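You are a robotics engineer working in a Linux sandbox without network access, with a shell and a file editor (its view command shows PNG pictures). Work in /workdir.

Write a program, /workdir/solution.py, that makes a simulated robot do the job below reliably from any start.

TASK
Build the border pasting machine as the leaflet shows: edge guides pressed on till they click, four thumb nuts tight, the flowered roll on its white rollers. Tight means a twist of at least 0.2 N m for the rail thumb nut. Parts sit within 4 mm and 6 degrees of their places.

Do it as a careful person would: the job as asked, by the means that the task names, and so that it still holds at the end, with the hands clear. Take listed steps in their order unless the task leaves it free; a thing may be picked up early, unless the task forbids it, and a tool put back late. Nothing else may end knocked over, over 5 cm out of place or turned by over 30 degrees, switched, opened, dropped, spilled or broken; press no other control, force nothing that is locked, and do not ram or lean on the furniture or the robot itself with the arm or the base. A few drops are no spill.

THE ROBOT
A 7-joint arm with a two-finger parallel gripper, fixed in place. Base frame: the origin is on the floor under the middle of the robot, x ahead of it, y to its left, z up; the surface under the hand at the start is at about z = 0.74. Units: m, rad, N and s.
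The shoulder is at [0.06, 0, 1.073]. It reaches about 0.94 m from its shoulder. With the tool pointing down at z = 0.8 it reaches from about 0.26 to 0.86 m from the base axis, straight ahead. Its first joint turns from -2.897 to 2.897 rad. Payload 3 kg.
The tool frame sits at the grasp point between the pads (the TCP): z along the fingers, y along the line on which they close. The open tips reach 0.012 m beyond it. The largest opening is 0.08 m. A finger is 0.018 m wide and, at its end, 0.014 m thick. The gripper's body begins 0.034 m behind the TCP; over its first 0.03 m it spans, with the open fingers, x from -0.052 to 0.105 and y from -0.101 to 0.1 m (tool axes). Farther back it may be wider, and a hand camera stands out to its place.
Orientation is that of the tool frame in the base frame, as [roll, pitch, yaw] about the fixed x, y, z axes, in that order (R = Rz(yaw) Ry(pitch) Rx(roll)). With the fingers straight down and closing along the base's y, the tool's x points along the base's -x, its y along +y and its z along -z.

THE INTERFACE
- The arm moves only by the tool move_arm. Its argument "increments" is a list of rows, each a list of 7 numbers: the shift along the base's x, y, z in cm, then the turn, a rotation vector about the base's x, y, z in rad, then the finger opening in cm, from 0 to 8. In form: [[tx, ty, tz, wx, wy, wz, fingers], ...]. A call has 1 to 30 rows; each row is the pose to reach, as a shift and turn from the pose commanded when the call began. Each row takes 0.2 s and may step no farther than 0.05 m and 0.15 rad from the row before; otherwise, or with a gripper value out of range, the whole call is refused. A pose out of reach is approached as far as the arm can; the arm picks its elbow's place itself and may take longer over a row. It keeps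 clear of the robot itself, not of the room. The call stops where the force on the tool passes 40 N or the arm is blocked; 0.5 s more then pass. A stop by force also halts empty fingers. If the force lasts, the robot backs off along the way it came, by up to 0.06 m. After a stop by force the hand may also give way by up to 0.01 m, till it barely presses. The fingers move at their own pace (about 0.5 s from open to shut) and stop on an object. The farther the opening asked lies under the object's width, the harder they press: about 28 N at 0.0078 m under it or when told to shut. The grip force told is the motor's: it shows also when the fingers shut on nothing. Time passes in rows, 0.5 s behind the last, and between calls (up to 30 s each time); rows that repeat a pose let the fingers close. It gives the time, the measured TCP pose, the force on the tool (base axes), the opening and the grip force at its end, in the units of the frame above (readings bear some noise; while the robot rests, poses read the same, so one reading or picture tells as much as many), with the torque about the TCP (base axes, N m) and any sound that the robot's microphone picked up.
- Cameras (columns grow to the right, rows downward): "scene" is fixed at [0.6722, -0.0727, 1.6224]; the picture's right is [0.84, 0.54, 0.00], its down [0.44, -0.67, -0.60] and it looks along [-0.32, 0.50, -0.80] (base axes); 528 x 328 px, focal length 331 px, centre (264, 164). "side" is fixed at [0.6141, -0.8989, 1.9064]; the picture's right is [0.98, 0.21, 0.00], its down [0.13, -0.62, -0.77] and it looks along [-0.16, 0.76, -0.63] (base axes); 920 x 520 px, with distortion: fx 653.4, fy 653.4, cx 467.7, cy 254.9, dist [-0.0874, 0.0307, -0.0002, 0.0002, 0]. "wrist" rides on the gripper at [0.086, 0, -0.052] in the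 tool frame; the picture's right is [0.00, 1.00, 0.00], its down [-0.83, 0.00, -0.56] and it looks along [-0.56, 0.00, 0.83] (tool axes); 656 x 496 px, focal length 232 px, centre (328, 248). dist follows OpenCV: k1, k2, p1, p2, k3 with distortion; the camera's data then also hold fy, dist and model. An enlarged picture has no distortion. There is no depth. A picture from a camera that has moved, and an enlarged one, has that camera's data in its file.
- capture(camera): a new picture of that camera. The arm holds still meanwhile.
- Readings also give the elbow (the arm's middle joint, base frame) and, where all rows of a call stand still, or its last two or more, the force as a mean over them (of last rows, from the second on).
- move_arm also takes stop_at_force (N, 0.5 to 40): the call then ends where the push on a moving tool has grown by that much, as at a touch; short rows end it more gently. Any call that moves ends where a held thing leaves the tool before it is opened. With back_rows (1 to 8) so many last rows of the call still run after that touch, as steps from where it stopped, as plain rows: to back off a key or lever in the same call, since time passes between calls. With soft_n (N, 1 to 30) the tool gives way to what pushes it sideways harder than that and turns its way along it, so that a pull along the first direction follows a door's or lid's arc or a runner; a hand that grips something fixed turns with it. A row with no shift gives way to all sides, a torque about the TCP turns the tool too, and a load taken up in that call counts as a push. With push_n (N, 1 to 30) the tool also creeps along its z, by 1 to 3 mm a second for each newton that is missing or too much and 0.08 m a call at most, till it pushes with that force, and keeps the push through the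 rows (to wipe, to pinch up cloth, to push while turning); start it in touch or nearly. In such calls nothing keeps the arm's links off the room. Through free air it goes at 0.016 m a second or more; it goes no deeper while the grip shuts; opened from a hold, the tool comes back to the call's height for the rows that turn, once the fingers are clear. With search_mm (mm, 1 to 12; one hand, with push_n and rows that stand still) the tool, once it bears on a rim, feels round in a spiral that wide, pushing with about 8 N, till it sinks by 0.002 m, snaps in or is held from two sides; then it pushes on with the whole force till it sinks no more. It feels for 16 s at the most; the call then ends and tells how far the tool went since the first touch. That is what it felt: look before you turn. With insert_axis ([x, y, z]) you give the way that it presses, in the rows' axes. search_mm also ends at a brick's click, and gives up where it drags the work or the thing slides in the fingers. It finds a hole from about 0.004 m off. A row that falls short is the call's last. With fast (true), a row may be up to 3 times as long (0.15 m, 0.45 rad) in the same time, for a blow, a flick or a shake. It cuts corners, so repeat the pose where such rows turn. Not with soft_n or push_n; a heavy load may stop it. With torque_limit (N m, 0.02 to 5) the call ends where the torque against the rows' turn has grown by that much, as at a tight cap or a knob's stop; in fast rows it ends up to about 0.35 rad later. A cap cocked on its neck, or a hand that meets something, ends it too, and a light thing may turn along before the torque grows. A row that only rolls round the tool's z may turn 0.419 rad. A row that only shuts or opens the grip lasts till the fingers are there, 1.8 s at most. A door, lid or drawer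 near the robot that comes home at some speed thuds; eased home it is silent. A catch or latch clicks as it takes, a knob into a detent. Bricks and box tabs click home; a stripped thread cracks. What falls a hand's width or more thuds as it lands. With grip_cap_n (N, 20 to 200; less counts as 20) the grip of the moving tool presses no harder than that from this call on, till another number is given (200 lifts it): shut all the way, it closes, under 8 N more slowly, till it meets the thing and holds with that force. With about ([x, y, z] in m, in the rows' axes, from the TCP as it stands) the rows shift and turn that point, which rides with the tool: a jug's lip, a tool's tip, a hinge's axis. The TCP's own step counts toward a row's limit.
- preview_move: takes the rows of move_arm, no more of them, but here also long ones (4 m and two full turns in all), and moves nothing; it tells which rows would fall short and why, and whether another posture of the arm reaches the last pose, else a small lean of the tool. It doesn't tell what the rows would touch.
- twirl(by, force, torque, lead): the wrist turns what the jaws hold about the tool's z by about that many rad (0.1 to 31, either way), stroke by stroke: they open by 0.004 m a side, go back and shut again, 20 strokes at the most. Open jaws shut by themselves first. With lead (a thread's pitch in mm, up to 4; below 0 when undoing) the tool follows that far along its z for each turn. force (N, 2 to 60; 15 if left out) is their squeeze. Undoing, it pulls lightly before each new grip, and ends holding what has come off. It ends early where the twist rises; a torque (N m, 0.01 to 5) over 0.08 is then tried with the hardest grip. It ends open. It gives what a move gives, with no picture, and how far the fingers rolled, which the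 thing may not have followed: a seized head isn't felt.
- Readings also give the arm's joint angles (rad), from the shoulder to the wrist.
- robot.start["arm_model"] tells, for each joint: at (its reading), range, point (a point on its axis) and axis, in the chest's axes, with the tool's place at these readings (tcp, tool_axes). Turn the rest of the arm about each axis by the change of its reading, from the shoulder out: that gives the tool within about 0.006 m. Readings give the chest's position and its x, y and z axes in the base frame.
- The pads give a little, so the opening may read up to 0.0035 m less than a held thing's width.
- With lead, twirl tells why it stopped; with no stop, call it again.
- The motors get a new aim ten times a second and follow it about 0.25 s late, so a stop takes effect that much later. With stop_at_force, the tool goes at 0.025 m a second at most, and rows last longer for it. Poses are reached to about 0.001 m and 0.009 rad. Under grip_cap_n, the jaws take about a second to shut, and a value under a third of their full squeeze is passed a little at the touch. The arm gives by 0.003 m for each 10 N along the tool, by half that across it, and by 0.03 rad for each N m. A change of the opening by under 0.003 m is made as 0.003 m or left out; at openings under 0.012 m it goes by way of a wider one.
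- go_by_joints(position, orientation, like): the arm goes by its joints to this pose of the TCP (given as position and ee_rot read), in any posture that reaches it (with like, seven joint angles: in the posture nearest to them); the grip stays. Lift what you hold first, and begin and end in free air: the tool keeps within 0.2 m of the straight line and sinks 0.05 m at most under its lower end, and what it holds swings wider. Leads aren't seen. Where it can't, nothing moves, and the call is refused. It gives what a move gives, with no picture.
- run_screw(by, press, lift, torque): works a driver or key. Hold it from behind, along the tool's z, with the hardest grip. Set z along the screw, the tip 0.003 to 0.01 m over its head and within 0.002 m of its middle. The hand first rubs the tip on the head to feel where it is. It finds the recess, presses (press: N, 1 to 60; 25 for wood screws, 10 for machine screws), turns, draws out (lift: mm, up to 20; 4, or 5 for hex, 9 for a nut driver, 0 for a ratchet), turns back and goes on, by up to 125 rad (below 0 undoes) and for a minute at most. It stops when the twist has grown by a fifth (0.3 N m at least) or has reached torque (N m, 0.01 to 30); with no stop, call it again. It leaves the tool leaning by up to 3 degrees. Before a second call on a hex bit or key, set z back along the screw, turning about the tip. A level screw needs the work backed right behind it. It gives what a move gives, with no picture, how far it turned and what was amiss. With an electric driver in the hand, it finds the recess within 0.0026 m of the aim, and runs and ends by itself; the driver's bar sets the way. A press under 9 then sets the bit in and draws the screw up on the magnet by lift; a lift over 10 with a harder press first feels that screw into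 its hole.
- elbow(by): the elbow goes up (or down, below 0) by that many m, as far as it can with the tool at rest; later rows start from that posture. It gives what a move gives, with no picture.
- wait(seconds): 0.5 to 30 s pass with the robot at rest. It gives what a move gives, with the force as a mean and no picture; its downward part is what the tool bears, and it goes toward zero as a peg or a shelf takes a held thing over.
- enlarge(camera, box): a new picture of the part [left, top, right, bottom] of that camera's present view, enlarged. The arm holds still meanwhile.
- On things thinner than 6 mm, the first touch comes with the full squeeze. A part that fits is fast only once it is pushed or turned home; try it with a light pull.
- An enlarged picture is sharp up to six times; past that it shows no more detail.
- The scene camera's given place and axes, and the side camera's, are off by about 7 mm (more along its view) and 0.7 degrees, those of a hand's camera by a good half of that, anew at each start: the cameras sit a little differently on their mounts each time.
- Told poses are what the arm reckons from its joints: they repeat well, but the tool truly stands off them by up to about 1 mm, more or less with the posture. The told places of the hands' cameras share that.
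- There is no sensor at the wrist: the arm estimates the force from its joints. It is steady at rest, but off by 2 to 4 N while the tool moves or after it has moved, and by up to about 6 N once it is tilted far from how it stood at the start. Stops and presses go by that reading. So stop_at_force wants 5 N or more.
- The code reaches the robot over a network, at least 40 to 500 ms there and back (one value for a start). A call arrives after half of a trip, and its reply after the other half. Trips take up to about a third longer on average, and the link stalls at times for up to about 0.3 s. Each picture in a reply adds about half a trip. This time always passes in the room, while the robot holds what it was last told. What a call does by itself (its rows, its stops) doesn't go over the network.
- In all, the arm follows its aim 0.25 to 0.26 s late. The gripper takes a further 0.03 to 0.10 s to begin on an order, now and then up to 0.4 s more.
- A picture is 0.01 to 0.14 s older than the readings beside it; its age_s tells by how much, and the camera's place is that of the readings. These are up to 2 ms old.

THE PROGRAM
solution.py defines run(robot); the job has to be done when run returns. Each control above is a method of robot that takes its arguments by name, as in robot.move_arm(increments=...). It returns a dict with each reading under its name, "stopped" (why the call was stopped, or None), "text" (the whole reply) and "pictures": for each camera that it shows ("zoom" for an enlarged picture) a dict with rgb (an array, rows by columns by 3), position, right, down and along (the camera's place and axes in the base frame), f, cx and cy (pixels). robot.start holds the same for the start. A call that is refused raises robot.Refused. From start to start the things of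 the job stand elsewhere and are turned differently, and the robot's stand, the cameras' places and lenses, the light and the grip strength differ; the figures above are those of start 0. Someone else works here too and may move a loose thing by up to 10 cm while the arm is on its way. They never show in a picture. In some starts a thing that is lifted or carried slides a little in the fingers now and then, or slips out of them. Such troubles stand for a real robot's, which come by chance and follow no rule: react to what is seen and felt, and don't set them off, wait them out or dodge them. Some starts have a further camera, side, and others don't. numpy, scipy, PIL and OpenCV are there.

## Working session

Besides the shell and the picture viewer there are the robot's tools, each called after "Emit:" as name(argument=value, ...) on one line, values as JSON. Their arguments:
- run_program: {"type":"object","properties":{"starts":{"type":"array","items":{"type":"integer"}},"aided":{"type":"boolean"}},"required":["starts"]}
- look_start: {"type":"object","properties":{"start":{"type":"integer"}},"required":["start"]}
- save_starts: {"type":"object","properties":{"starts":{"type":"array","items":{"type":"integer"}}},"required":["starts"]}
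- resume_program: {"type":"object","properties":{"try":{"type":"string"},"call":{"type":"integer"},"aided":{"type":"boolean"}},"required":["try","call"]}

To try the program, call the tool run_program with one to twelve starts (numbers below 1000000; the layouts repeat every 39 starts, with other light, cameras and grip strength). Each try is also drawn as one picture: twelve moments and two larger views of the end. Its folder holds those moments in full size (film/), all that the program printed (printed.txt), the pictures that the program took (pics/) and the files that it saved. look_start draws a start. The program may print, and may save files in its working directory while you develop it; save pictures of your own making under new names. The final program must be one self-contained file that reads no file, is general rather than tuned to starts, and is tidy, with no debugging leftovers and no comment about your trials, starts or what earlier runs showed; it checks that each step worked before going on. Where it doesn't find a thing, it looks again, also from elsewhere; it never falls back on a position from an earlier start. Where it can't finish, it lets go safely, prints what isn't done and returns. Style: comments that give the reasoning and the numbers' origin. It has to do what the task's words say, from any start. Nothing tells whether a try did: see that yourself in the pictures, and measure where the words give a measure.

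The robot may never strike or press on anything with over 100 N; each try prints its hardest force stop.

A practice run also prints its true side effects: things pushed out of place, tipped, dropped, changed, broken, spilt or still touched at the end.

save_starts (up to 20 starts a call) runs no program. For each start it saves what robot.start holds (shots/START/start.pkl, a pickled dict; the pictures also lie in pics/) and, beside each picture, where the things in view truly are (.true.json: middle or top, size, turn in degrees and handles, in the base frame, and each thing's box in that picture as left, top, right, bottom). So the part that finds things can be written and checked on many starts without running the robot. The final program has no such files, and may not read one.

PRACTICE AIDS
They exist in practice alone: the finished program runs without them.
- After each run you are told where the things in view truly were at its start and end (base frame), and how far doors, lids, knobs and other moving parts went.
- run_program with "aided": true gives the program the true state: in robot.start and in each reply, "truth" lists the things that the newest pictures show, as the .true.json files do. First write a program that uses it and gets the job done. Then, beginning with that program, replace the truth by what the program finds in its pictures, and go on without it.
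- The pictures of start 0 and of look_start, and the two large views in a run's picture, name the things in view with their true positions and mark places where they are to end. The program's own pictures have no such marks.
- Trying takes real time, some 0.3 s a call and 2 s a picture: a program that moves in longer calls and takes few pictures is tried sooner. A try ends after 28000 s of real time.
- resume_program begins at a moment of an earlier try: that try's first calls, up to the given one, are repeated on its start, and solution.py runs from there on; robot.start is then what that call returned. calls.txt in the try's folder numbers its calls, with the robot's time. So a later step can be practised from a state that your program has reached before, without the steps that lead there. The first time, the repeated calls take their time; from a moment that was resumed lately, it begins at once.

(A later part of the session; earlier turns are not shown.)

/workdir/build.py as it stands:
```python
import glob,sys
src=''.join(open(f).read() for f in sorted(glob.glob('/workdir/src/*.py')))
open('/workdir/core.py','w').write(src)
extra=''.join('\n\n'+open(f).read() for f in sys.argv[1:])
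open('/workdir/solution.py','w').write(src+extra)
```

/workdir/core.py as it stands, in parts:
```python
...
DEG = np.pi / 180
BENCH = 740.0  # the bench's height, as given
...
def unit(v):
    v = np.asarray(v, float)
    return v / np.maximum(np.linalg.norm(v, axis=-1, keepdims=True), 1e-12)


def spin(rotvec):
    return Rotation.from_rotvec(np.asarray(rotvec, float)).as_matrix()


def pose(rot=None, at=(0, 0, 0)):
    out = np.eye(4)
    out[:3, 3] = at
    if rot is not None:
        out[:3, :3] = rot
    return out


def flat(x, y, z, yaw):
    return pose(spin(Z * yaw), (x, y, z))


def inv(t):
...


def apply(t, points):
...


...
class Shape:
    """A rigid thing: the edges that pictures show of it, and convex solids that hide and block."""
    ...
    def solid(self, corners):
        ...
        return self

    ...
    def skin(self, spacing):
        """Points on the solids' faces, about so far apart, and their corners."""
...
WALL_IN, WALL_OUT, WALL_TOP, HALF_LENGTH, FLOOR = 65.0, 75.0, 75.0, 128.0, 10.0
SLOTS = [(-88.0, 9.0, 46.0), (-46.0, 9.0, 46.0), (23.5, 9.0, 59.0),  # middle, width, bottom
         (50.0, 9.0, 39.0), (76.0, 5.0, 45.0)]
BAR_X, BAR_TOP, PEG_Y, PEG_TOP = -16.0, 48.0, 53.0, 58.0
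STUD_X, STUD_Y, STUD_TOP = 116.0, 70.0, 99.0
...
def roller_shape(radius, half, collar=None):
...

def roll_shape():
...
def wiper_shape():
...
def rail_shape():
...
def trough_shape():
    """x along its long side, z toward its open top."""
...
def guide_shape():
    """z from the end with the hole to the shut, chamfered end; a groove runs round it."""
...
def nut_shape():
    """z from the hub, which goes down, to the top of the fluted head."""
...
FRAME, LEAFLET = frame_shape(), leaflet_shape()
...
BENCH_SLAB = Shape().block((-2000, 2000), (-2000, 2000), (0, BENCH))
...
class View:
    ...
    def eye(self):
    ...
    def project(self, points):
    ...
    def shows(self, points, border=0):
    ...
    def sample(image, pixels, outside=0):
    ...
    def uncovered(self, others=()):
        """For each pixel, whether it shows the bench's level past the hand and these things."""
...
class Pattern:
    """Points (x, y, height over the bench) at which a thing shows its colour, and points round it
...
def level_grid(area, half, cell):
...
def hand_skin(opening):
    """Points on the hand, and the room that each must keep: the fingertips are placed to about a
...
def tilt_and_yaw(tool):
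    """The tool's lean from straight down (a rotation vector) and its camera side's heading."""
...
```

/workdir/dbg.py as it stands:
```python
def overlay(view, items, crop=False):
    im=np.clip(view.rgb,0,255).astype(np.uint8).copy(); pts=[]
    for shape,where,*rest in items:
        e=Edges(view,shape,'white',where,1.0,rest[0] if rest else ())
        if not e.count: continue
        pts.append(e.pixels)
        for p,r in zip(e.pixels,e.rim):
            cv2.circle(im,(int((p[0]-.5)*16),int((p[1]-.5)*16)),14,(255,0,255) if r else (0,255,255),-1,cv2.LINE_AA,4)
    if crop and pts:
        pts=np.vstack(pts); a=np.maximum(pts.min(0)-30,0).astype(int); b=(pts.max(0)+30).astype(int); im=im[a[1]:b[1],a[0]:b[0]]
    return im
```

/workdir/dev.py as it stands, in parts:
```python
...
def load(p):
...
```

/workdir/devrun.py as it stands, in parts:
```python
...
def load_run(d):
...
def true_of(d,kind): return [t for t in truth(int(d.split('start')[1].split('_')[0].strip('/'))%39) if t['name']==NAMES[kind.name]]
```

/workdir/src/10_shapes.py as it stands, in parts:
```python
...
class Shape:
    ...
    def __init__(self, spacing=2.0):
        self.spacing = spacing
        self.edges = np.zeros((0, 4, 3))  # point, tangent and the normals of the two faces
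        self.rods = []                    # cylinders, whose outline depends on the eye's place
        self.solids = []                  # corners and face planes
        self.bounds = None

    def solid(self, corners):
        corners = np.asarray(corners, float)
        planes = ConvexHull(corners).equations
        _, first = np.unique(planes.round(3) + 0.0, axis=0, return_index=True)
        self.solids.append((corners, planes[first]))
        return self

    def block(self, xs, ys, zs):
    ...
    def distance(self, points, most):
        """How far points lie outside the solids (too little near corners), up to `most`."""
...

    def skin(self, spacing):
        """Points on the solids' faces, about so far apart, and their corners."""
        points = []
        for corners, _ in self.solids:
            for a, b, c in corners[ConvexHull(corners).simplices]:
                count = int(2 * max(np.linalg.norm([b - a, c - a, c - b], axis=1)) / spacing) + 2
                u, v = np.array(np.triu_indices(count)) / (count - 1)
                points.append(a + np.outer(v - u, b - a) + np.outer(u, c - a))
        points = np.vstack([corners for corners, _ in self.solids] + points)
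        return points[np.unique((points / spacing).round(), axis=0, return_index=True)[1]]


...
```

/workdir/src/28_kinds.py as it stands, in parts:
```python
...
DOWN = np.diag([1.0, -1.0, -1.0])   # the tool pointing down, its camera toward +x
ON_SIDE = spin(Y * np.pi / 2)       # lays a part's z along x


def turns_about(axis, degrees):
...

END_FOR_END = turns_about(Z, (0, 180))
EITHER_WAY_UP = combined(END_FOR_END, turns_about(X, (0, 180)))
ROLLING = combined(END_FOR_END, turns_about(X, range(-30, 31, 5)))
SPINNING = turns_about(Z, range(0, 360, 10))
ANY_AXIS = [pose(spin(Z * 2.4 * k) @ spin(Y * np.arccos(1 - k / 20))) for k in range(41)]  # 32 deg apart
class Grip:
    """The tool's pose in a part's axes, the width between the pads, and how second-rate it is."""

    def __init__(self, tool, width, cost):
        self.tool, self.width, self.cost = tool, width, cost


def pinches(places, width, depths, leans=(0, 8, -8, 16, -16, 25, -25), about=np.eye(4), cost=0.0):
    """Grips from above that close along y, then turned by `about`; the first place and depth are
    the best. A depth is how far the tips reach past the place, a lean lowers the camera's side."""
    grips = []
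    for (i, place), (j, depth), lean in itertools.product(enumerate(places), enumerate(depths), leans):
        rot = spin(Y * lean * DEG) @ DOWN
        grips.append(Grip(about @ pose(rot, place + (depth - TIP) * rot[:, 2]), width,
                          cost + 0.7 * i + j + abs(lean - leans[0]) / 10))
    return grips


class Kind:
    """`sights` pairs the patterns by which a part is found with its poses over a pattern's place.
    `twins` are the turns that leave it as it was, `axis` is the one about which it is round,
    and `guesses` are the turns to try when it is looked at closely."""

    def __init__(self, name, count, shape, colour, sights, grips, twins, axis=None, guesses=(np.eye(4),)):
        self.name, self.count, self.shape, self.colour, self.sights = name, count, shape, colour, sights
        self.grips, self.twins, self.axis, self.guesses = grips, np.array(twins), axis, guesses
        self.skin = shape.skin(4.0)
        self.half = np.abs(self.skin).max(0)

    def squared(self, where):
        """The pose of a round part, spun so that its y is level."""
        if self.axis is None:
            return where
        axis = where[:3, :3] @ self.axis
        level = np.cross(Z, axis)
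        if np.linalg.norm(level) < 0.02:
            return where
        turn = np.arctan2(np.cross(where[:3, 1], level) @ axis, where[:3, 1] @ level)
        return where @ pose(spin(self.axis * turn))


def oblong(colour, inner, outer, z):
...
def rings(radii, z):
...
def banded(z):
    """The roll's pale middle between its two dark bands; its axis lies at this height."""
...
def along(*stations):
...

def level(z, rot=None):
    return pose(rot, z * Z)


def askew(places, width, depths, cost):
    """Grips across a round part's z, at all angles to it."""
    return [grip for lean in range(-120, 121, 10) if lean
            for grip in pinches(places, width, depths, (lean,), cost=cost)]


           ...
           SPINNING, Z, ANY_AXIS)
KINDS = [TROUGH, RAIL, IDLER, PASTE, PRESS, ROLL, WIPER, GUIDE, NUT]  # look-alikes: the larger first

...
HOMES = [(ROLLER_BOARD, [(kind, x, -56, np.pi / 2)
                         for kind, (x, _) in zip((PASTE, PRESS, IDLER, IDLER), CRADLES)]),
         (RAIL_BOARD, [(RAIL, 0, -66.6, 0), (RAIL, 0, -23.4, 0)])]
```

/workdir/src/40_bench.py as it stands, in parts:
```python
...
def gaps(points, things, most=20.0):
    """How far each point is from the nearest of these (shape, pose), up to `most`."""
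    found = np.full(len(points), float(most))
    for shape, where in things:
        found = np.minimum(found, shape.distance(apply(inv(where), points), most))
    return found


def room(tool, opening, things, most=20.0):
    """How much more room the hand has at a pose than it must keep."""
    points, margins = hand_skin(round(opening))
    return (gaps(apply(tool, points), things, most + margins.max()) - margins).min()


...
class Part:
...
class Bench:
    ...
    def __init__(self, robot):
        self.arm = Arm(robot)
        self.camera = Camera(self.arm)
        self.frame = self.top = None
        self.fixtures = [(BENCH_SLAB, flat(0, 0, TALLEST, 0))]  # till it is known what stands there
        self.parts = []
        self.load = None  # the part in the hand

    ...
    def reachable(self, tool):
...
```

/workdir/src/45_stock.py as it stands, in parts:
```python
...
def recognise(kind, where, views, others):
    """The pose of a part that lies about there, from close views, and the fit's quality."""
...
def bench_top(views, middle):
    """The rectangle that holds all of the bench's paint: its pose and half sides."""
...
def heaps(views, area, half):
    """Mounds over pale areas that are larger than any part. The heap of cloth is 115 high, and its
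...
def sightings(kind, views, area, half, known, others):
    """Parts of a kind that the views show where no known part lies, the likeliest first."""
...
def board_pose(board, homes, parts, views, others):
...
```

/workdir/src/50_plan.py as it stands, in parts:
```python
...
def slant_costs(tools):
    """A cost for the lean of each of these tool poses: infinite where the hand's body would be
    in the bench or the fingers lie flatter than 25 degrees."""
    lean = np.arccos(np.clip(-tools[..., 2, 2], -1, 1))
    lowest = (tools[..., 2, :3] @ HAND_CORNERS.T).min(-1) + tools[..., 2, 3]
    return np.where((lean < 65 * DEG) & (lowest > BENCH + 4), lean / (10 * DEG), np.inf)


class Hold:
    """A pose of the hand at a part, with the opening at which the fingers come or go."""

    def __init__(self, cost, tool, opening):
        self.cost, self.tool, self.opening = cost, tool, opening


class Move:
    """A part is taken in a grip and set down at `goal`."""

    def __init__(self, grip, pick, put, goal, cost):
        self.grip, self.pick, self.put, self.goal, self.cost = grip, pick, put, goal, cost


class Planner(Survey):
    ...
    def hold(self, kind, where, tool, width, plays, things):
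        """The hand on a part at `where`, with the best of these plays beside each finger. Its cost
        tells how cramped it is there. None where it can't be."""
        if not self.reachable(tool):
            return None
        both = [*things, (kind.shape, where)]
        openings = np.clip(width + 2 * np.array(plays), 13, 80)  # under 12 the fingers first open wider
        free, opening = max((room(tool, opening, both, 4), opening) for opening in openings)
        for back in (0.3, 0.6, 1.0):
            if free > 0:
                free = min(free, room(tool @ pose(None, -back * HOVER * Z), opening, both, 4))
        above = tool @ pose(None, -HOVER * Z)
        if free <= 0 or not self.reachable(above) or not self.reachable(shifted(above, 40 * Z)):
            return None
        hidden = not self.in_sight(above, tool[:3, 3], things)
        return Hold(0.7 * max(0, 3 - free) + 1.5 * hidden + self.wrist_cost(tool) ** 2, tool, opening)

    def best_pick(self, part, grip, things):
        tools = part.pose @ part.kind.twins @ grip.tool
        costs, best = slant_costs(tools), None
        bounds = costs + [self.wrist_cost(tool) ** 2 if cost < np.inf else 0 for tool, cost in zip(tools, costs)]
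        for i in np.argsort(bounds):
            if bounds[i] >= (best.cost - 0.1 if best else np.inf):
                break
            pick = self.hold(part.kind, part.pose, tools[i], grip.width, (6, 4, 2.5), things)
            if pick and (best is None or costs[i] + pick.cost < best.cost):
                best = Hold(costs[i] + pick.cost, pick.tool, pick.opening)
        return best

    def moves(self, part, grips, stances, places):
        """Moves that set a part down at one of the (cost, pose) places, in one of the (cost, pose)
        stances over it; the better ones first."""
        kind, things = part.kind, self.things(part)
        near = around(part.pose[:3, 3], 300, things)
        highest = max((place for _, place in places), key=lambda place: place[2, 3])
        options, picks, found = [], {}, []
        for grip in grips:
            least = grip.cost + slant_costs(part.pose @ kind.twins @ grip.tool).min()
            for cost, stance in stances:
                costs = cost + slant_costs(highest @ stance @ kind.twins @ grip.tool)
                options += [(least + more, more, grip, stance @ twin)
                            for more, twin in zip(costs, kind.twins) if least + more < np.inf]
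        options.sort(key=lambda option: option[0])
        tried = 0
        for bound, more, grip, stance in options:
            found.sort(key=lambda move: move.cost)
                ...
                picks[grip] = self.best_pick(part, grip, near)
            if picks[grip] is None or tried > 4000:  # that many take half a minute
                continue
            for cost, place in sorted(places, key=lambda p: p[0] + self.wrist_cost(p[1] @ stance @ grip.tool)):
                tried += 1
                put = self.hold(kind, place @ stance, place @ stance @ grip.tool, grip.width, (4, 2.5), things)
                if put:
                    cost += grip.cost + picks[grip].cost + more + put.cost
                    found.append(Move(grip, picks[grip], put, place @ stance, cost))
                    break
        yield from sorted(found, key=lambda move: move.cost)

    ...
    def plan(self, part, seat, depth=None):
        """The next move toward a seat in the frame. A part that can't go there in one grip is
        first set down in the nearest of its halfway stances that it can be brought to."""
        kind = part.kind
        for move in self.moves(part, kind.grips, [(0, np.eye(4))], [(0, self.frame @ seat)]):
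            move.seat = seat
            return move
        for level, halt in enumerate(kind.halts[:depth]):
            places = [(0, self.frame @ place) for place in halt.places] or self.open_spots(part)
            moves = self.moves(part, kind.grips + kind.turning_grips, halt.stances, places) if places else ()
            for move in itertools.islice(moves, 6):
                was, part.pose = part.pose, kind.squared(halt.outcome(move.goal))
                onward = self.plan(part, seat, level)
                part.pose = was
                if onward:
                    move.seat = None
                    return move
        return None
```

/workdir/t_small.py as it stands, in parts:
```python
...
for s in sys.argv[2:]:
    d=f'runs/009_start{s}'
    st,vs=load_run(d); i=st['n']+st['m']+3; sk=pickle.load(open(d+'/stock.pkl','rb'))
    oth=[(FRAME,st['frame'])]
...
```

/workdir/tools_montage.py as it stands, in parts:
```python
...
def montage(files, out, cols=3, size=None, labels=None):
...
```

```bash
cd /workdir && python - <<'E'
p='/workdir/src/28_kinds.py'; s=open(p).read()
a=s.index('class Kind:'); b=s.index('    def squared(')
s=s[:a]+'''class Halt:
    """A way to set a part down halfway. It is let go in one of the (cost, pose) stances over a
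    place and falls into its `rest`. The places are in the frame's axes; with none, any spot will do."""

    def __init__(self, rest, stances, places=()):
        self.rest, self.stances, self.places = rest, stances, places


def on_the_flat(shape, rot=np.eye(3), leans=(0,)):
    """Set down on a level spot, leaning by angles from which it rights itself."""
    corners = np.vstack([corners for corners, _ in shape.solids])
    stances = [(lean / 4, level(-(corners @ tilted[2]).min(), tilted))
               for lean in leans for tilted in [spin(Y * lean * DEG) @ rot]]
    return Halt(stances[0][1], stances)


def in_a_wide_slot():
    """The hand can't turn a flat wiper right up: its body would be in the bench. But a wide slot
    takes the wiper's edge at a slant, 5 deep, and stands it up when it is let go."""
    stances = [(lean / 4, pose(tilted, (0, 1.5, WALL_TOP - 5) + 13 * tilted[:, 2]))
               for lean in (20, 25, 30, 35, 40) for tilted in [spin(X * lean * DEG)]]
    places = [flat(x, 0, 0, yaw * DEG) for x, width, bottom in SLOTS if width > 5 and bottom > 40 for yaw in (90, -90)]
    return Halt(level(WALL_TOP - 10), stances, places)


class Kind:
    """`sights` pairs the patterns by which a part is found with its poses over a pattern's place.
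    `twins` are the turns that leave it as it was, and `axis` is the one about which it is round.
    It is built in with one of its `grips`; `turning_grips` bring it to its `halts`, of which the
    first is the nearest to its seat. `guesses` are the turns to try when it is looked at closely."""

    def __init__(self, name, count, shape, colour, sights, twins, grips, axis=None,
                 turning_grips=(), halts=None, guesses=(np.eye(4),)):
        self.name, self.count, self.shape, self.colour, self.sights = name, count, shape, colour, sights
        self.twins, self.axis, self.guesses = np.array(twins), axis, guesses
        self.grips, self.turning_grips, self.halts = grips, list(turning_grips), halts or [on_the_flat(shape)]
        self.skin = shape.skin(4.0)
        self.half = np.abs(self.skin).max(0)

'''+s[b:]
a=s.index('def level(z'); b=s.index('def askew(')
lv=s[a:b]; s=s[:a]+s[b:]
s=s.replace('END_FOR_END = ',lv+'END_FOR_END = ',1)
a=s.index('def askew('); b=s.index('KINDS = [')
s=s[:a]+'''def askew(places, width):
    """Grips across a round part's z, at all angles to it."""
    return [grip for lean in range(-120, 121, 10) if lean for grip in pinches(places, width, (6, 3.5, 1.5), (lean,))]


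PASTE = Kind('paste roller', 1, roller_shape(21.9, 56, 63), 'red',
             [(oblong('red', (52, 17), (68, 31), 36), [level(36), level(26)])],
             ROLLING, pinches(along(0, 15, -15), 43.8, (12, 9, 6)), X)
PRESS = Kind('press roller', 1, roller_shape(10, 63), 'black',
             [(oblong('black', (59, 6), (70, 17), 22), [level(24), level(14)])],
             ROLLING, pinches(along(0, 15, -15), 20, (8, 6, 4.5)), X)
IDLER = Kind('white roller', 2, roller_shape(8, 63), 'white',
             [(oblong('white', (59, 4), (82, 15), 21), [level(22), level(12)])],
             ROLLING, pinches(along(0, 15, -15), 16, (8, 6, 4.5)), X)
ROLL = Kind('flowered roll', 1, roll_shape(), 'white',
            [(banded(33), [level(33)]), (banded(25), [level(25)])],
            ROLLING, pinches(along(0, 10, -10), 50, (12, 9, 6)), X)
RAIL = Kind('rail', 2, rail_shape(), 'white',
            [(oblong('white', (124, 4), (136, 14), 23), [level(20), level(10)])],
            EITHER_WAY_UP, pinches(along(28, 36, 45), 16, (3, 2), (0, 8, -8, 16)))
TROUGH = Kind('trough', 1, trough_shape(), 'white',
              [(oblong('white', (56, 44), (75, 63), 24), [level(20), level(14)])],
              END_FOR_END, pinches([(x, y, 12.5) for x in (10, 22, 0, 34) for y in (49.5, -49.5)], 3, (13, 10)))
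WIPER = Kind('wiper', 1, wiper_shape(), 'yellow',
             [(oblong('yellow', (74, 1), (92, 14), 25), [level(24), level(15)]),
              (oblong('yellow', (74, 10), (88, 20), 11), [level(9, ON_BACK)])],
             EITHER_WAY_UP, pinches([13 * Z + x * X for x in (0, 15, -15)], 3.8, (12, 9, 6.5)),
             turning_grips=pinches(along(0, 15, -15, 30, -30), 26, (5, 3.5), (0, 8, -8), pose(ON_BACK)),
             halts=[in_a_wide_slot(), on_the_flat(wiper_shape(), ON_BACK)],
             guesses=turns_about(X, range(0, 180, 30)))
GUIDE = Kind('edge guide', 2, guide_shape(), 'blue',
             [(oblong('blue', (10, 4), (21, 15), 13), [level(13, ON_SIDE)])],
             SPINNING, pinches([14 * Z], 15, (16, 13), (0,)), Z, askew([4 * Z, 0 * Z], 15),
             [on_the_flat(guide_shape(), leans=(0, 5, 10, 15)),  # it topples at 28 degrees
              on_the_flat(guide_shape(), ON_SIDE)], ANY_AXIS)
NUT = Kind('thumb nut', 4, nut_shape(), 'brass',
           [(Pattern('brass', rings((6, 8, 10), 16), rings((19, 22), 16), period=0), [level(13)])],
           SPINNING, pinches([2 * Z], 25.5, (7, 5), (0,)), Z, askew([2 * Z], 25.5),
           [on_the_flat(nut_shape(), leans=(0, 5, 10, 15, 20)),  # it stays aslant from 38 degrees
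            on_the_flat(nut_shape(), ON_SIDE, (0, -5, -10))], ANY_AXIS)
'''+s[b:]
s=s.replace("ON_SIDE = spin(Y * np.pi / 2)       # lays a part's z along x\n","ON_SIDE = spin(Y * np.pi / 2)       # lays a part's z along x\nON_BACK = spin(X * np.pi / 2)       # lays a part's z along y\n")
s=s.replace(", about=np.eye(4), cost=0.0):",", about=np.eye(4)):").replace('''width,
                          cost + 0.7 * i''','''width,
                          0.7 * i''')
s+='''
# The leaflet's steps: each part's pose in the frame's axes. Rollers lie in their slots on axles of
# radius 4; the roll, of radius 25, lies on the white rollers, of radius 8 and 42 apart.
ACROSS = np.pi / 2
STEPS = [(TROUGH, flat(52, 0, FLOOR + 12.5, ACROSS)),
         (PASTE, flat(SLOTS[3][0], 0, SLOTS[3][2] + 4, ACROSS)),
         (WIPER, flat(SLOTS[4][0], 0, SLOTS[4][2] + 13, ACROSS)),
         (PRESS, flat(SLOTS[2][0], 0, SLOTS[2][2] + 4, ACROSS)),
         *((IDLER, flat(x, 0, bottom + 4, ACROSS)) for x, _, bottom in (SLOTS[1], SLOTS[0])),
         *((GUIDE, flat(BAR_X, y, BAR_TOP + 14, 0)) for y in (-PEG_Y, PEG_Y)),
         *((RAIL, flat(0, y, WALL_TOP + 4, 0)) for y in (-STUD_Y, STUD_Y)),
         *((NUT, flat(x, y, WALL_TOP + 8 + 7, 0)) for x in (-STUD_X, STUD_X) for y in (-STUD_Y, STUD_Y)),
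         (ROLL, flat(-67, 0, SLOTS[0][2] + 4 + np.sqrt(33 ** 2 - 21 ** 2), ACROSS))]
'''
open(p,'w').write(s)

p='/workdir/src/50_plan.py'; s=open(p).read()
s=s.replace('''    """A part is taken in a grip and set down at `goal`."""

    def __init__(self, grip, pick, put, goal, cost):
        self.grip, self.pick, self.put, self.goal, self.cost = grip, pick, put, goal, cost
''','''    """A part is taken in a grip and set down in a stance over a place."""

    def __init__(self, cost, grip, pick, put, place, stance):
        self.cost, self.grip, self.pick, self.put, self.place, self.stance = cost, grip, pick, put, place, stance
        self.halt = None  # stays None where the place is the part's seat
''')
s=s.replace("Move(grip, picks[grip], put, place @ stance, cost)","Move(cost, grip, picks[grip], put, place, stance)")
s=s.replace("            move.seat = seat\n","").replace("move.seat = None","move.halt = halt").replace("halt.outcome(move.goal)","move.place @ halt.rest")
s=s.replace("lean < 65 * DEG","lean < 72 * DEG").replace("flatter than 25 degrees","flatter than 18 degrees")
open(p,'w').write(s)
E
python build.py; cat > devplan.py <<'E'
from devrun import *
class Fake:
    def __init__(s,start): s.start=start
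def world(s,cls=None):
    d=f'runs/009_start{s}'; st=pickle.load(open(d+'/state.pkl','rb')); sk=pickle.load(open(d+'/stock.pkl','rb'))
    b=(cls or Planner)(Fake(pickle.load(open(f'shots/{s}/start.pkl','rb'))))
    b.frame=st['frame']; b.top=(sk['area'],sk['half'])
    b.fixtures=[(BENCH_SLAB,np.eye(4)),(LEAFLET,st['fixtures'][1])]+[(Shape().solid(h),np.eye(4)) for h in sk['heaps']]+[(h[0],w) for h,w in zip(HOMES,sk['boards'])]
    for k in KINDS:
        for t in true_of(d,k):
            c=np.array(t['centre'])*1000; cand=[p for j,p in sk['parts'] if KINDS[j] is k]
            b.parts.append(Part(k,min(cand,key=lambda p:np.linalg.norm(p[:3,3]-c))))
    return b
E
cat > t_mk.py <<'E'
# refresh stock.pkl: sightings + recognised small parts (snapped to the true centre)
from devrun import *
import sys
for s in sys.argv[1:]:
    d=f'runs/009_start{s}'
    st,allv=load_run(d); vs=allv[:st['n']+4]
    oth=[(FRAME,st['frame']),(LEAFLET,st['fixtures'][1])]
    for v in vs: v.uncovered(oth)
    area,half=bench_top(vs,st['frame']); hs=list(heaps(vs,area,half)); parts=[]; bad=[]
    for k in KINDS[:-2]:
        T=np.array([t_['centre'] for t_ in true_of(d,k)])*1000
        f=sightings(k,vs,area,half+10,parts,oth)[:k.count]; parts+=f
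        for p in f:
            e=np.linalg.norm(p.pose[:3,3]-T,axis=1); 
            if e.min()>10: bad.append(k.name)
            p.pose[:3,3]=T[e.argmin()]; p.pose=k.squared(p.pose)
    i=st['n']+st['m']+3
    for name,t,n in st['looks']:
        k=GUIDE if 'guide' in name else NUT; V=allv[i:i+n]; i+=n; c=np.array(t['centre'])*1000
        w,q=recognise(k,pose(None,c),V,()); w[:3,3]=c; parts.append(Part(k,k.squared(w)))
    bs=[board_pose(b,h,parts,vs,oth+[(p.kind.shape,p.pose) for p in parts if p.kind.half.max()>40]) for b,h in HOMES]
    print(s,bad,[round(q,2) for _,q in bs],[round(w[2,3],1) for w,_ in bs])
    pickle.dump(dict(parts=[(KINDS.index(p.kind),p.pose) for p in parts],boards=[b for b,_ in bs],heaps=[h.solids[0][0] for h in hs],area=area,half=half),open(d+'/stock.pkl','wb'))
E
(python t_mk.py 1 3 8 13 19 > /tmp/a.txt 2>&1 & python t_mk.py 24 25 27 34 38 > /tmp/b.txt 2>&1; wait); cat /tmp/a.txt /tmp/b.txt
cat > t_plan.py <<'E'
from devplan import *
import sys
def desc(h):
    t,y=tilt_and_yaw(h.tool); l=h.tool[:3,:3].T@t
    return '[%.1f x%d y%d o%d]'%(h.cost,round(l[0]/DEG),round(l[1]/DEG),h.opening)
for s in sys.argv[1:]:
    b=world(s); print('start',s)
    for kind,seat in STEPS:
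        part=[p for p in b.parts if p.kind is kind and p.seat is None][0]; line=''
        for _ in range(4):
            t=time.time(); m=b.plan(part,seat)
            if m is None: line+=' NONE %.0fs'%(time.time()-t); break
            line+=' | g%.1f %s>%s %.0fs'%(m.grip.cost,desc(m.pick),desc(m.put),time.time()-t)
            if m.halt is None: break
            part.pose=kind.squared(m.place@m.halt.rest)
        part.seat=seat; print('  ',kind.name[:6],line,flush=True)
E
(timeout 500 python t_plan.py 8 > /tmp/a.txt 2>&1 & timeout 500 python t_plan.py 34 > /tmp/b.txt 2>&1; wait); cat /tmp/a.txt /tmp/b.txt
```

```text
1 [] [0.93, 0.94] [np.float64(738.8), np.float64(739.6)]
3 [] [0.96, 0.91] [np.float64(738.1), np.float64(739.0)]
8 [] [0.96, 0.93] [np.float64(739.0), np.float64(738.7)]
13 [] [0.94, 0.92] [np.float64(739.1), np.float64(739.0)]
19 [] [0.94, 0.95] [np.float64(739.2), np.float64(739.6)]
24 [] [0.92, 0.96] [np.float64(739.4), np.float64(739.5)]
25 [] [0.95, 0.96] [np.float64(739.1), np.float64(738.9)]
27 [] [0.95, 0.94] [np.float64(738.5), np.float64(739.7)]
34 [] [0.94, 0.91] [np.float64(739.4), np.float64(739.1)]
38 [] [0.96, 0.88] [np.float64(739.9), np.float64(739.3)]
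start 8
   trough  | g0.0 [0.6 x2 y5 o15]>[0.0 x0 y0 o13] 0s
   paste   | g0.0 [0.3 x0 y0 o55]>[0.1 x0 y0 o51] 0s
   wiper  NONE 1s
   press   | g1.0 [0.3 x0 y0 o32]>[0.8 x30 y0 o28] 4s
   white   | g1.0 [0.3 x0 y-1 o28]>[0.1 x25 y0 o24] 2s
   white   | g0.0 [0.2 x0 y0 o28]>[0.1 x0 y0 o24] 0s
   edge g  | g2.0 [3.0 x-10 y0 o20]>[0.0 x0 y0 o23] 35s | g2.0 [4.0 x0 y-30 o23]>[0.0 x2 y55 o23] 30s | g0.0 [0.0 x0 y0 o27]>[1.0 x0 y0 o23] 0s
   edge g  | g1.7 [0.8 x0 y-1 o23]>[0.0 x0 y0 o23] 31s | g2.0 [4.0 x0 y-30 o23]>[0.0 x2 y55 o23] 28s | g0.0 [0.0 x0 y0 o27]>[1.0 x0 y0 o23] 0s
   rail  | g0.0 [1.6 x-14 y0 o24]>[0.8 x0 y0 o24] 0s
   rail  | g0.0 [1.2 x-10 y0 o28]>[0.8 x0 y0 o24] 0s
   thumb   | g1.0 [0.3 x0 y1 o33]>[0.0 x0 y0 o33] 1s
   thumb   | g0.0 [1.0 x0 y1 o33]>[0.0 x0 y0 o33] 1s
   thumb   | g1.0 [3.2 x0 y-32 o37]>[1.2 x0 y50 o33] 21s | g0.0 [0.5 x0 y0 o33]>[0.0 x0 y0 o33] 1s
   thumb   | g0.0 [0.8 x-1 y-1 o33]>[0.0 x0 y0 o33] 1s
   flower  | g0.0 [0.2 x0 y0 o62]>[0.1 x0 y0 o58] 0s
start 34
   trough  | g0.0 [0.4 x2 y-1 o15]>[0.6 x0 y0 o13] 0s
   paste   | g0.0 [0.3 x0 y0 o55]>[0.0 x0 y0 o51] 0s
   wiper  NONE 16s
   press   | g1.0 [0.2 x0 y0 o32]>[0.8 x-30 y0 o28] 4s
   white   | g1.0 [0.2 x0 y0 o28]>[1.0 x-20 y0 o24] 3s
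   white   | g0.0 [0.2 x0 y0 o28]>[0.0 x0 y0 o24] 0s
   edge g  NONE 18s
   edge g  NONE 10s
   rail  | g0.0 [0.3 x1 y0 o28]>[0.8 x0 y0 o24] 0s
   rail  | g0.0 [0.5 x-3 y0 o28]>[0.8 x0 y0 o24] 0s
   thumb   | g0.0 [1.0 x-1 y0 o33]>[0.0 x0 y0 o33] 1s
   thumb   | g1.0 [0.1 x0 y1 o37]>[0.1 x0 y0 o33] 1s
   thumb   | g2.0 [5.4 x1 y30 o37]>[0.1 x0 y30 o33] 8s | g0.0 [0.9 x0 y0 o33]>[0.0 x0 y0 o33] 1s
   thumb   | g0.0 [1.0 x0 y1 o33]>[0.0 x0 y0 o33] 1s
   flower  | g2.5 [1.8 x-15 y-5 o62]>[0.1 x0 y-8 o58] 3s
```

```bash
cd /workdir && cat > t_top.py <<'E'
from devplan import *
import sys
def top(s,c,half,z=8,res=0.5):
    st,vs=load_run(f'runs/009_start{s}')
    grid=level_grid(pose(None,c),(half,half),res)[::-1]; P=np.dstack([grid,np.full(grid.shape[:2],BENCH+z)])
    vs=[v for v in vs[:13] if v.shows(c,60)]; v=max(vs,key=lambda v:unit(v.eye-c)[2])
    return Image.fromarray(np.clip(v.sample(v.rgb,v.project(P)),0,255).astype(np.uint8))
ims=[];labs=[]
for s,k in [(8,WIPER),(13,WIPER),(24,WIPER),(25,WIPER),(34,GUIDE),(38,GUIDE),(19,GUIDE),(27,GUIDE),(25,GUIDE),(3,NUT)]:
    b=world(s); p=[p for p in b.parts if p.kind is k][0]; ims.append(top(s,p.pose[:3,3],100)); labs.append(f'{s} {k.name}')
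    if k is WIPER: print(s,(inv(b.frame)@p.pose).round(2)[:3])
montage(ims,'v/a.png',5,(380,380),labs)
E
python t_top.py
```

```text
8 [[-6.0000e-02  0.0000e+00  1.0000e+00 -1.5277e+02]
 [ 1.0000e+00 -5.0000e-02  6.0000e-02 -7.0300e+00]
 [ 5.0000e-02  1.0000e+00  0.0000e+00  8.8500e+00]]
13 [[-9.4000e-01  4.0000e-02 -3.4000e-01  1.3194e+02]
 [-3.4000e-01  6.0000e-02  9.4000e-01 -1.2096e+02]
 [ 6.0000e-02  1.0000e+00 -5.0000e-02  8.2000e+00]]
24 [[   0.99    0.12    0.    -35.68]
 [  -0.12    0.99    0.   -117.05]
 [  -0.     -0.      1.     13.38]]
25 [[-2.3000e-01 -9.7000e-01  2.0000e-02 -1.7642e+02]
 [ 9.7000e-01 -2.3000e-01  0.0000e+00  1.0806e+02]
 [ 0.0000e+00  2.0000e-02  1.0000e+00  2.0900e+01]]
```

View /workdir/v/a.png

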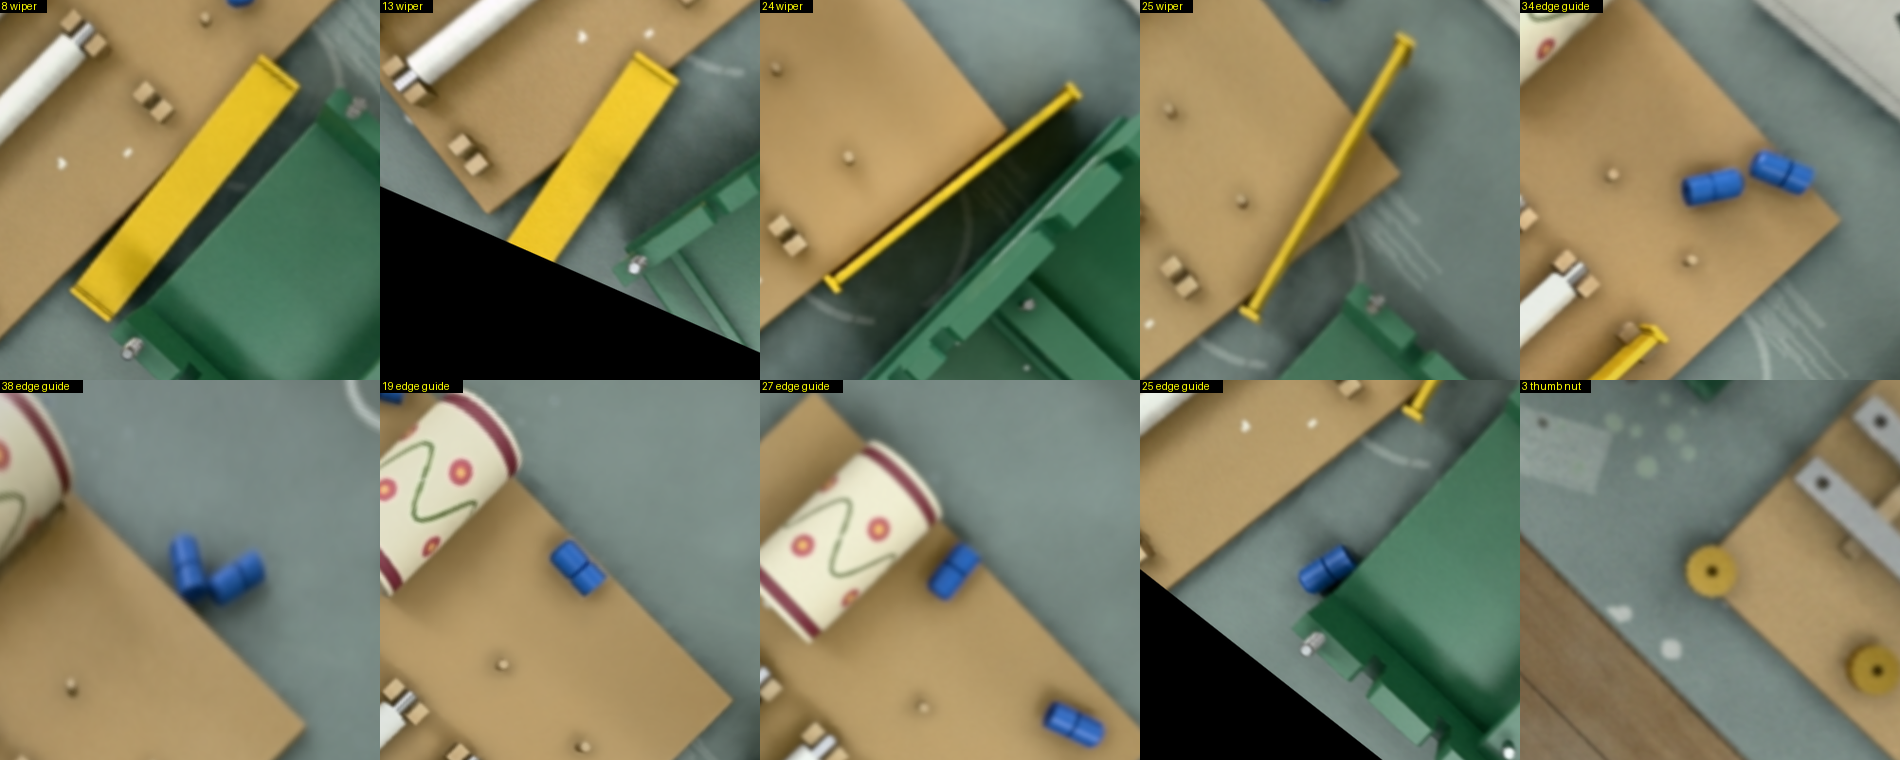

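```bash
cd /workdir && python - <<'E'
from devrun import *
st,vs=load_run('runs/009_start3'); i=st['n']+st['m']+1
v=vs[i]; v.screens=[]
a=Image.open(v.name).crop((40,130,230,330)).resize((760,800),Image.LANCZOS)
from PIL import ImageDraw
d=ImageDraw.Draw(a)
for x in (-9,9):
  for y in (40,54.5):
    for z in (12,0,-6):
        p=(v.project(apply(v.tool,(x,-y,z)))-(40,130))*4; d.ellipse([*(p-2),*(p+2)],fill='red' if z==12 else 'yellow')
b=Image.open(vs[i+1].name).resize((1058,800))
montage([a,b],'v/a.png',2,(800,640))
E
ls runs/ | head -30; ls runs/008_start0 runs/008_start0/film
```

```text
003_start0
004_start0
005_start0
006_start0
007_start0
008_start0
008_start14
008_start36
009_start1
009_start13
009_start19
009_start24
009_start25
009_start27
009_start3
009_start34
009_start38
009_start8
runs/008_start0:
calls.txt
film
film.png
pics
printed.txt
solution.py
state.pkl

runs/008_start0/film:
00_0s.png
01_5s.png
02_12s.png
03_20s.png
04_27s.png
05_35s.png
06_35s.png
07_42s.png
08_47s.png
09_52s.png
10_57s.png
11_60s.png
```

View /workdir/v/a.png

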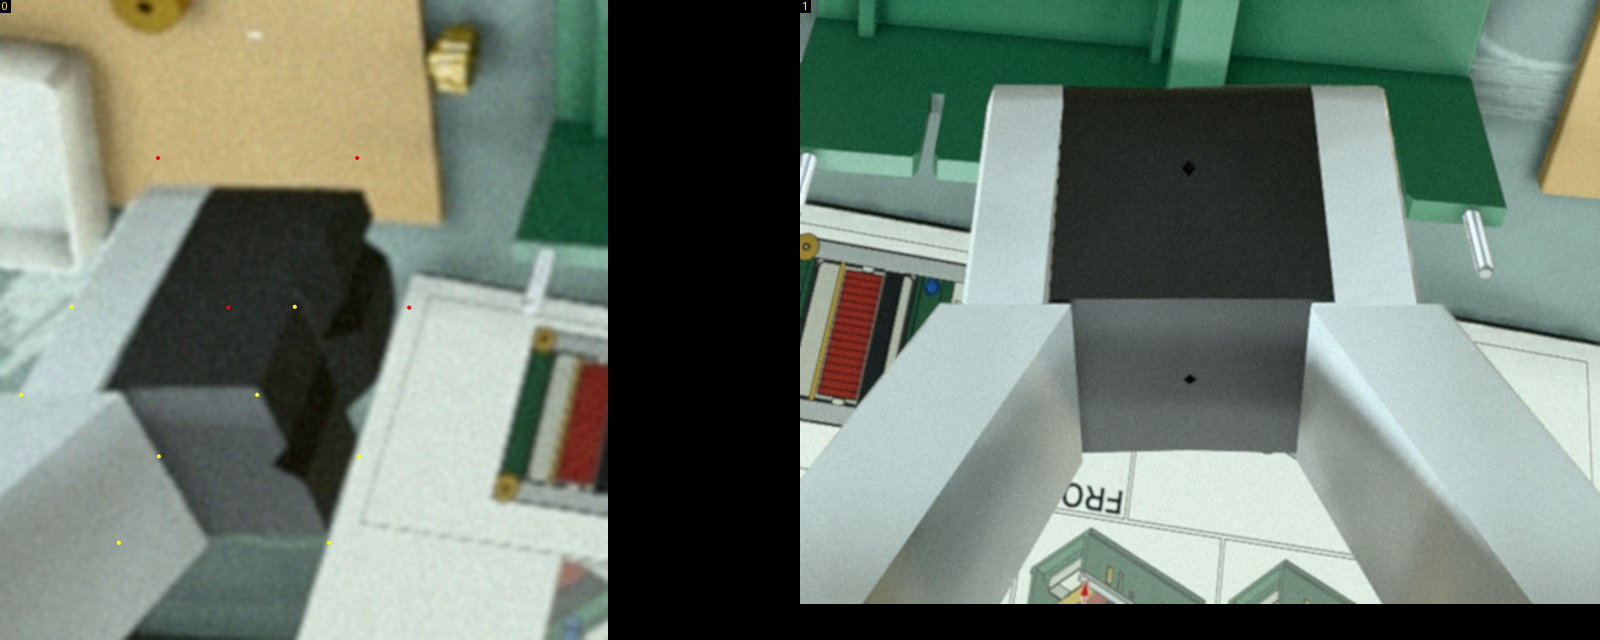

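```bash
cd /workdir && python - <<'E'
p='/workdir/src/28_kinds.py'; s=open(p).read()
s=s.replace('''    """The tool's pose in a part's axes, the width between the pads, and how second-rate it is."""

    def __init__(self, tool, width, cost):
        self.tool, self.width, self.cost = tool, width, cost
''','''    """The tool's pose in a part's axes, the width between the pads, and how second-rate it is.
    `comings` are the poses from which the closing fingers bring the part into this grip."""

    def __init__(self, tool, width, cost):
        self.tool, self.width, self.cost, self.comings = tool, width, cost, tool[None]

    def or_turned(self, axis, degrees, about):
        """The fingers square a part that lies askew by these angles about a point."""
        self.comings = pose(None, about) @ np.array(turns_about(axis, degrees)) @ pose(None, -about) @ self.tool
        return self
''')
s=s.replace('''def askew(places, width):
    """Grips across a round part's z, at all angles to it."""
    return [grip for lean in range(-120, 121, 10) if lean for grip in pinches(places, width, (6, 3.5, 1.5), (lean,))]
''','''def askew(places, width):
    """Grips across a round part's z, at all angles to it."""
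    return [grip for lean in range(-120, 121, 10) if lean for grip in pinches(places, width, (6, 3.5, 1.5), (lean,))]


def by_the_ends(middle, width):
    """Grips along a round part's z, also with the fingers' edges alone."""
    return pinches([middle * Y + x * X for x in (0, 4, -4, 8, -8)], width, (5, 2.5), (0,), pose(ON_BACK))
''')
s=s.replace('''             EITHER_WAY_UP, pinches([13 * Z + x * X for x in (0, 15, -15)], 3.8, (12, 9, 6.5)),
             turning_grips=pinches(along(0, 15, -15, 30, -30), 26, (5, 3.5), (0, 8, -8), pose(ON_BACK)),
''','''             EITHER_WAY_UP, [grip.or_turned(X, range(-30, 31, 10), 9 * Z)
                             for grip in pinches([13 * Z + x * X for x in (0, 15, -15, 30, -30)], 3.8, (12, 9, 6.5))],
             turning_grips=pinches(along(0, 15, -15, 30, -30, 45, -45, 58, -58), 26, (5, 3.5, 2, 0.5),
                                   (0, 4, -4, 10, -10), pose(ON_BACK)),
''')
s=s.replace("askew([4 * Z, 0 * Z], 15),","askew([4 * Z, 0 * Z, 10 * Z, -10 * Z], 15) + by_the_ends(0, 28),")
s=s.replace("Z, askew([2 * Z], 25.5),","Z, askew([2 * Z], 25.5) + by_the_ends(0, 14),")
s=s.replace("def by_the_ends(middle, width):","def by_the_ends(width):").replace("[middle * Y + x * X for x in (0, 4, -4, 8, -8)]","along(0, 4, -4, 8, -8)").replace("by_the_ends(0, ","by_the_ends(")
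s=s.replace('''                 turning_grips=(), halts=None, guesses=(np.eye(4),)):''','''                 turning_grips=(), halts=None, guesses=(np.eye(4),), drops=(0,)):''')
s=s.replace('''        self.skin = shape.skin(4.0)''','''        self.seatings = [(0.4 * drop, level(drop)) for drop in drops]
        self.skin = shape.skin(4.0)''')
s=s.replace('''`guesses` are the turns to try when it is looked at closely."""''','''`guesses` are the turns to try when it is looked at closely.
    Where its neighbours keep the fingers up, it may be let go in its slots, `drops` over its seat."""''')
s=s.replace("20, (8, 6, 4.5)), X)","20, (8, 6, 4.5)), X, drops=(0, 2, 4, 6))").replace("16, (8, 6, 4.5)), X)","16, (8, 6, 4.5)), X, drops=(0, 2, 4, 6))")
s=s.replace("guesses=turns_about(X, range(0, 180, 30)))","guesses=turns_about(X, range(0, 180, 30)), drops=(0, 2, 4, 6))")
open(p,'w').write(s)

p='/workdir/src/50_plan.py'; s=open(p).read()
a=s.index("        if not self.reachable(tool):"); b=s.index("        for back in")
s=s[:a]+'''        both = [*things, (kind.shape, where)]
        openings = np.clip(width + 2 * np.array(plays), 13, 80)  # under 12 the fingers first open wider
        if room(tool, openings[-1], things, 0, every=9) < 0 or not self.reachable(tool):  # the quick tests
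            return None
        free, opening = max((room(tool, opening, both, 3), opening) for opening in openings)
'''+s[b:]
s=s.replace("opening, both, 4))","opening, both, 3))")
s=s.replace("tools = part.pose @ part.kind.twins @ grip.tool","tools = comings(part, grip)")
s=s.replace("slant_costs(part.pose @ kind.twins @ grip.tool).min()","slant_costs(comings(part, grip)).min()")
s=s.replace('''class Hold:''','''def comings(part, grip):
    return (part.pose @ part.kind.twins[:, None] @ grip.comings).reshape(-1, 4, 4)


class Hold:''')
s=s.replace("[(0, np.eye(4))], [(0, self.frame @ seat)]","kind.seatings, [(0, self.frame @ seat)]")
open(p,'w').write(s)

p='/workdir/src/40_bench.py'; s=open(p).read()
s=s.replace('''    found = np.full(len(points), float(most))
    for shape, where in things:
        found = np.minimum(found, shape.distance(apply(inv(where), points), most))
''','''    found = np.full(len(points), float(most))
    for shape, where in things:
        found = np.minimum(found, shape.distance((points - where[:3, 3]) @ where[:3, :3], most))
''')
s=s.replace('''def room(tool, opening, things, most=20.0):
    """How much more room the hand has at a pose than it must keep."""
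    points, margins = hand_skin(round(opening))
''','''def room(tool, opening, things, most=20.0, every=1):
    """How much more room the hand has at a pose than it must keep."""
    points, margins = (values[::every] for values in hand_skin(round(opening)))
''')
open(p,'w').write(s)
p='/workdir/src/10_shapes.py'; s=open(p).read()
a=s.index("        found = np.full(len(points), float(most))"); b=s.index("    def skin(")
s=s[:a]+'''        found, points = np.full(len(points), float(most)), np.ascontiguousarray(points.T)
        low, high = self.bounds[:, 0] - most, self.bounds[:, 1] + most
        near = np.flatnonzero(np.all((points > low.min(0)[:, None]) & (points < high.max(0)[:, None]), axis=0))
        if len(near):
            points = points[:, near]
            for i in np.flatnonzero(np.all((low < points.max(1)) & (high > points.min(1)), axis=1)):
                planes = self.solids[i][1]
                found[near] = np.minimum(found[near], (planes[:, :3] @ points + planes[:, 3:]).max(0))
        return found

'''+s[b:]
s=s.replace("        self.bounds = None\n","        self.bounds = np.zeros((0, 2, 3))  # the box round each solid\n")
s=s.replace("        self.solids.append((corners, planes[first]))\n","        self.solids.append((corners, planes[first]))\n        self.bounds = np.concatenate([self.bounds, [[corners.min(0), corners.max(0)]]])\n")
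open(p,'w').write(s)
E
python build.py; (timeout 550 python -m cProfile -o /tmp/prof t_plan.py 8 > /tmp/a.txt 2>&1 & timeout 550 python t_plan.py 34 25 > /tmp/b.txt 2>&1; wait); cat /tmp/a.txt /tmp/b.txt | grep -E "start|wiper|press|white|edge|NONE"; python -c "
import pstats; pstats.Stats('/tmp/prof').sort_stats('cumtime').print_stats(16)" | tail -20 | cut -c1-130
```

```text
start 8
   wiper  NONE 0s
   press   | g0.0 [0.3 x0 y0 o32]>[0.2 x20 y0 o28] 1s
   white   | g0.0 [0.3 x0 y-1 o28]>[0.6 x30 y0 o24] 1s
   white   | g0.0 [0.2 x0 y0 o28]>[0.1 x0 y0 o24] 0s
   edge g  | g2.0 [3.0 x-10 y0 o20]>[0.0 x0 y0 o23] 9s | g2.0 [4.0 x0 y-30 o23]>[0.0 x2 y55 o23] 6s | g0.0 [0.0 x0 y0 o27]>[1.0 x0 y0 o23] 0s
   edge g  | g1.7 [0.5 x-1 y0 o40]>[0.0 x0 y0 o36] 8s | g2.0 [4.6 x0 y-30 o27]>[0.0 x2 y55 o23] 6s | g0.0 [0.0 x0 y0 o27]>[1.0 x0 y0 o23] 0s
start 34
   wiper  | g1.0 [0.2 x-1 y0 o15]>[0.0 x0 y0 o13] 0s
   press   | g0.0 [0.2 x0 y0 o32]>[0.2 x-20 y0 o28] 1s
   white   | g0.0 [0.2 x0 y0 o28]>[0.9 x-20 y0 o24] 1s
   white   | g0.0 [0.2 x0 y0 o28]>[0.0 x0 y0 o24] 0s
   edge g  | g1.0 [0.3 x0 y-1 o27]>[0.4 x0 y0 o23] 2s | g2.4 [2.5 x0 y-10 o20]>[1.3 x0 y65 o23] 1s | g0.0 [0.0 x0 y0 o27]>[0.9 x0 y0 o23] 0s
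   edge g  | g1.7 [1.6 x-1 y10 o40]>[0.1 x0 y10 o36] 4s | g2.0 [5.8 x0 y-30 o27]>[0.4 x0 y60 o23] 2s | g0.0 [0.0 x0 y0 o27]>[0.9 x0 y0 o23] 0s
start 25
   wiper  | g1.0 [0.1 x-1 y0 o15]>[0.0 x0 y0 o13] 0s
   press   | g0.0 [0.2 x0 y0 o32]>[0.2 x20 y0 o28] 1s
   white   | g0.0 [0.2 x0 y0 o28]>[0.6 x30 y0 o24] 1s
   white   | g0.0 [0.2 x0 y0 o28]>[0.1 x0 y0 o24] 0s
   edge g  NONE 1s
   edge g  | g2.0 [2.3 x10 y0 o20]>[0.3 x0 y0 o23] 5s | g2.0 [4.1 x0 y-30 o20]>[0.5 x0 y60 o23] 3s | g0.0 [0.0 x0 y0 o27]>[0.9 x0 y0 o23] 0s

   ncalls  tottime  percall  cumtime  percall filename:lineno(function)
    547/1    0.005    0.000   42.460   42.460 {built-in method builtins.exec}
        1    0.004    0.004   42.460   42.460 t_plan.py:1(<module>)
    27/20    0.016    0.001   41.087    2.054 /workdir/core.py:1489(plan)
       63    0.299    0.005   37.799    0.600 /workdir/core.py:1438(moves)
    23104    0.124    0.000   32.218    0.001 /workdir/core.py:1409(hold)
    44261    5.017    0.000   23.035    0.001 /workdir/core.py:1087(gaps)
    27922    0.126    0.000   20.264    0.001 /workdir/core.py:1095(room)
   652598    7.745    0.000   17.921    0.000 /workdir/core.py:207(distance)
     3796    0.011    0.000   11.252    0.003 /workdir/core.py:1138(reachable)
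     3796    0.798    0.000   10.574    0.003 /workdir/core.py:924(posture)
    34113    0.614    0.000    5.363    0.000 /workdir/core.py:875(tilt_and_yaw)
    30279    0.087    0.000    4.957    0.000 /workdir/core.py:1404(wrist_cost)
230621/150095    0.096    0.000    4.363    0.000 {built-in method builtins.sorted}
    26122    0.075    0.000    4.294    0.000 /workdir/core.py:1461(<lambda>)
      650    0.016    0.000    4.094    0.006 /workdir/core.py:1426(best_pick)
  2859041    3.688    0.000    3.688    0.000 {method 'reduce' of 'numpy.ufunc' objects}
```

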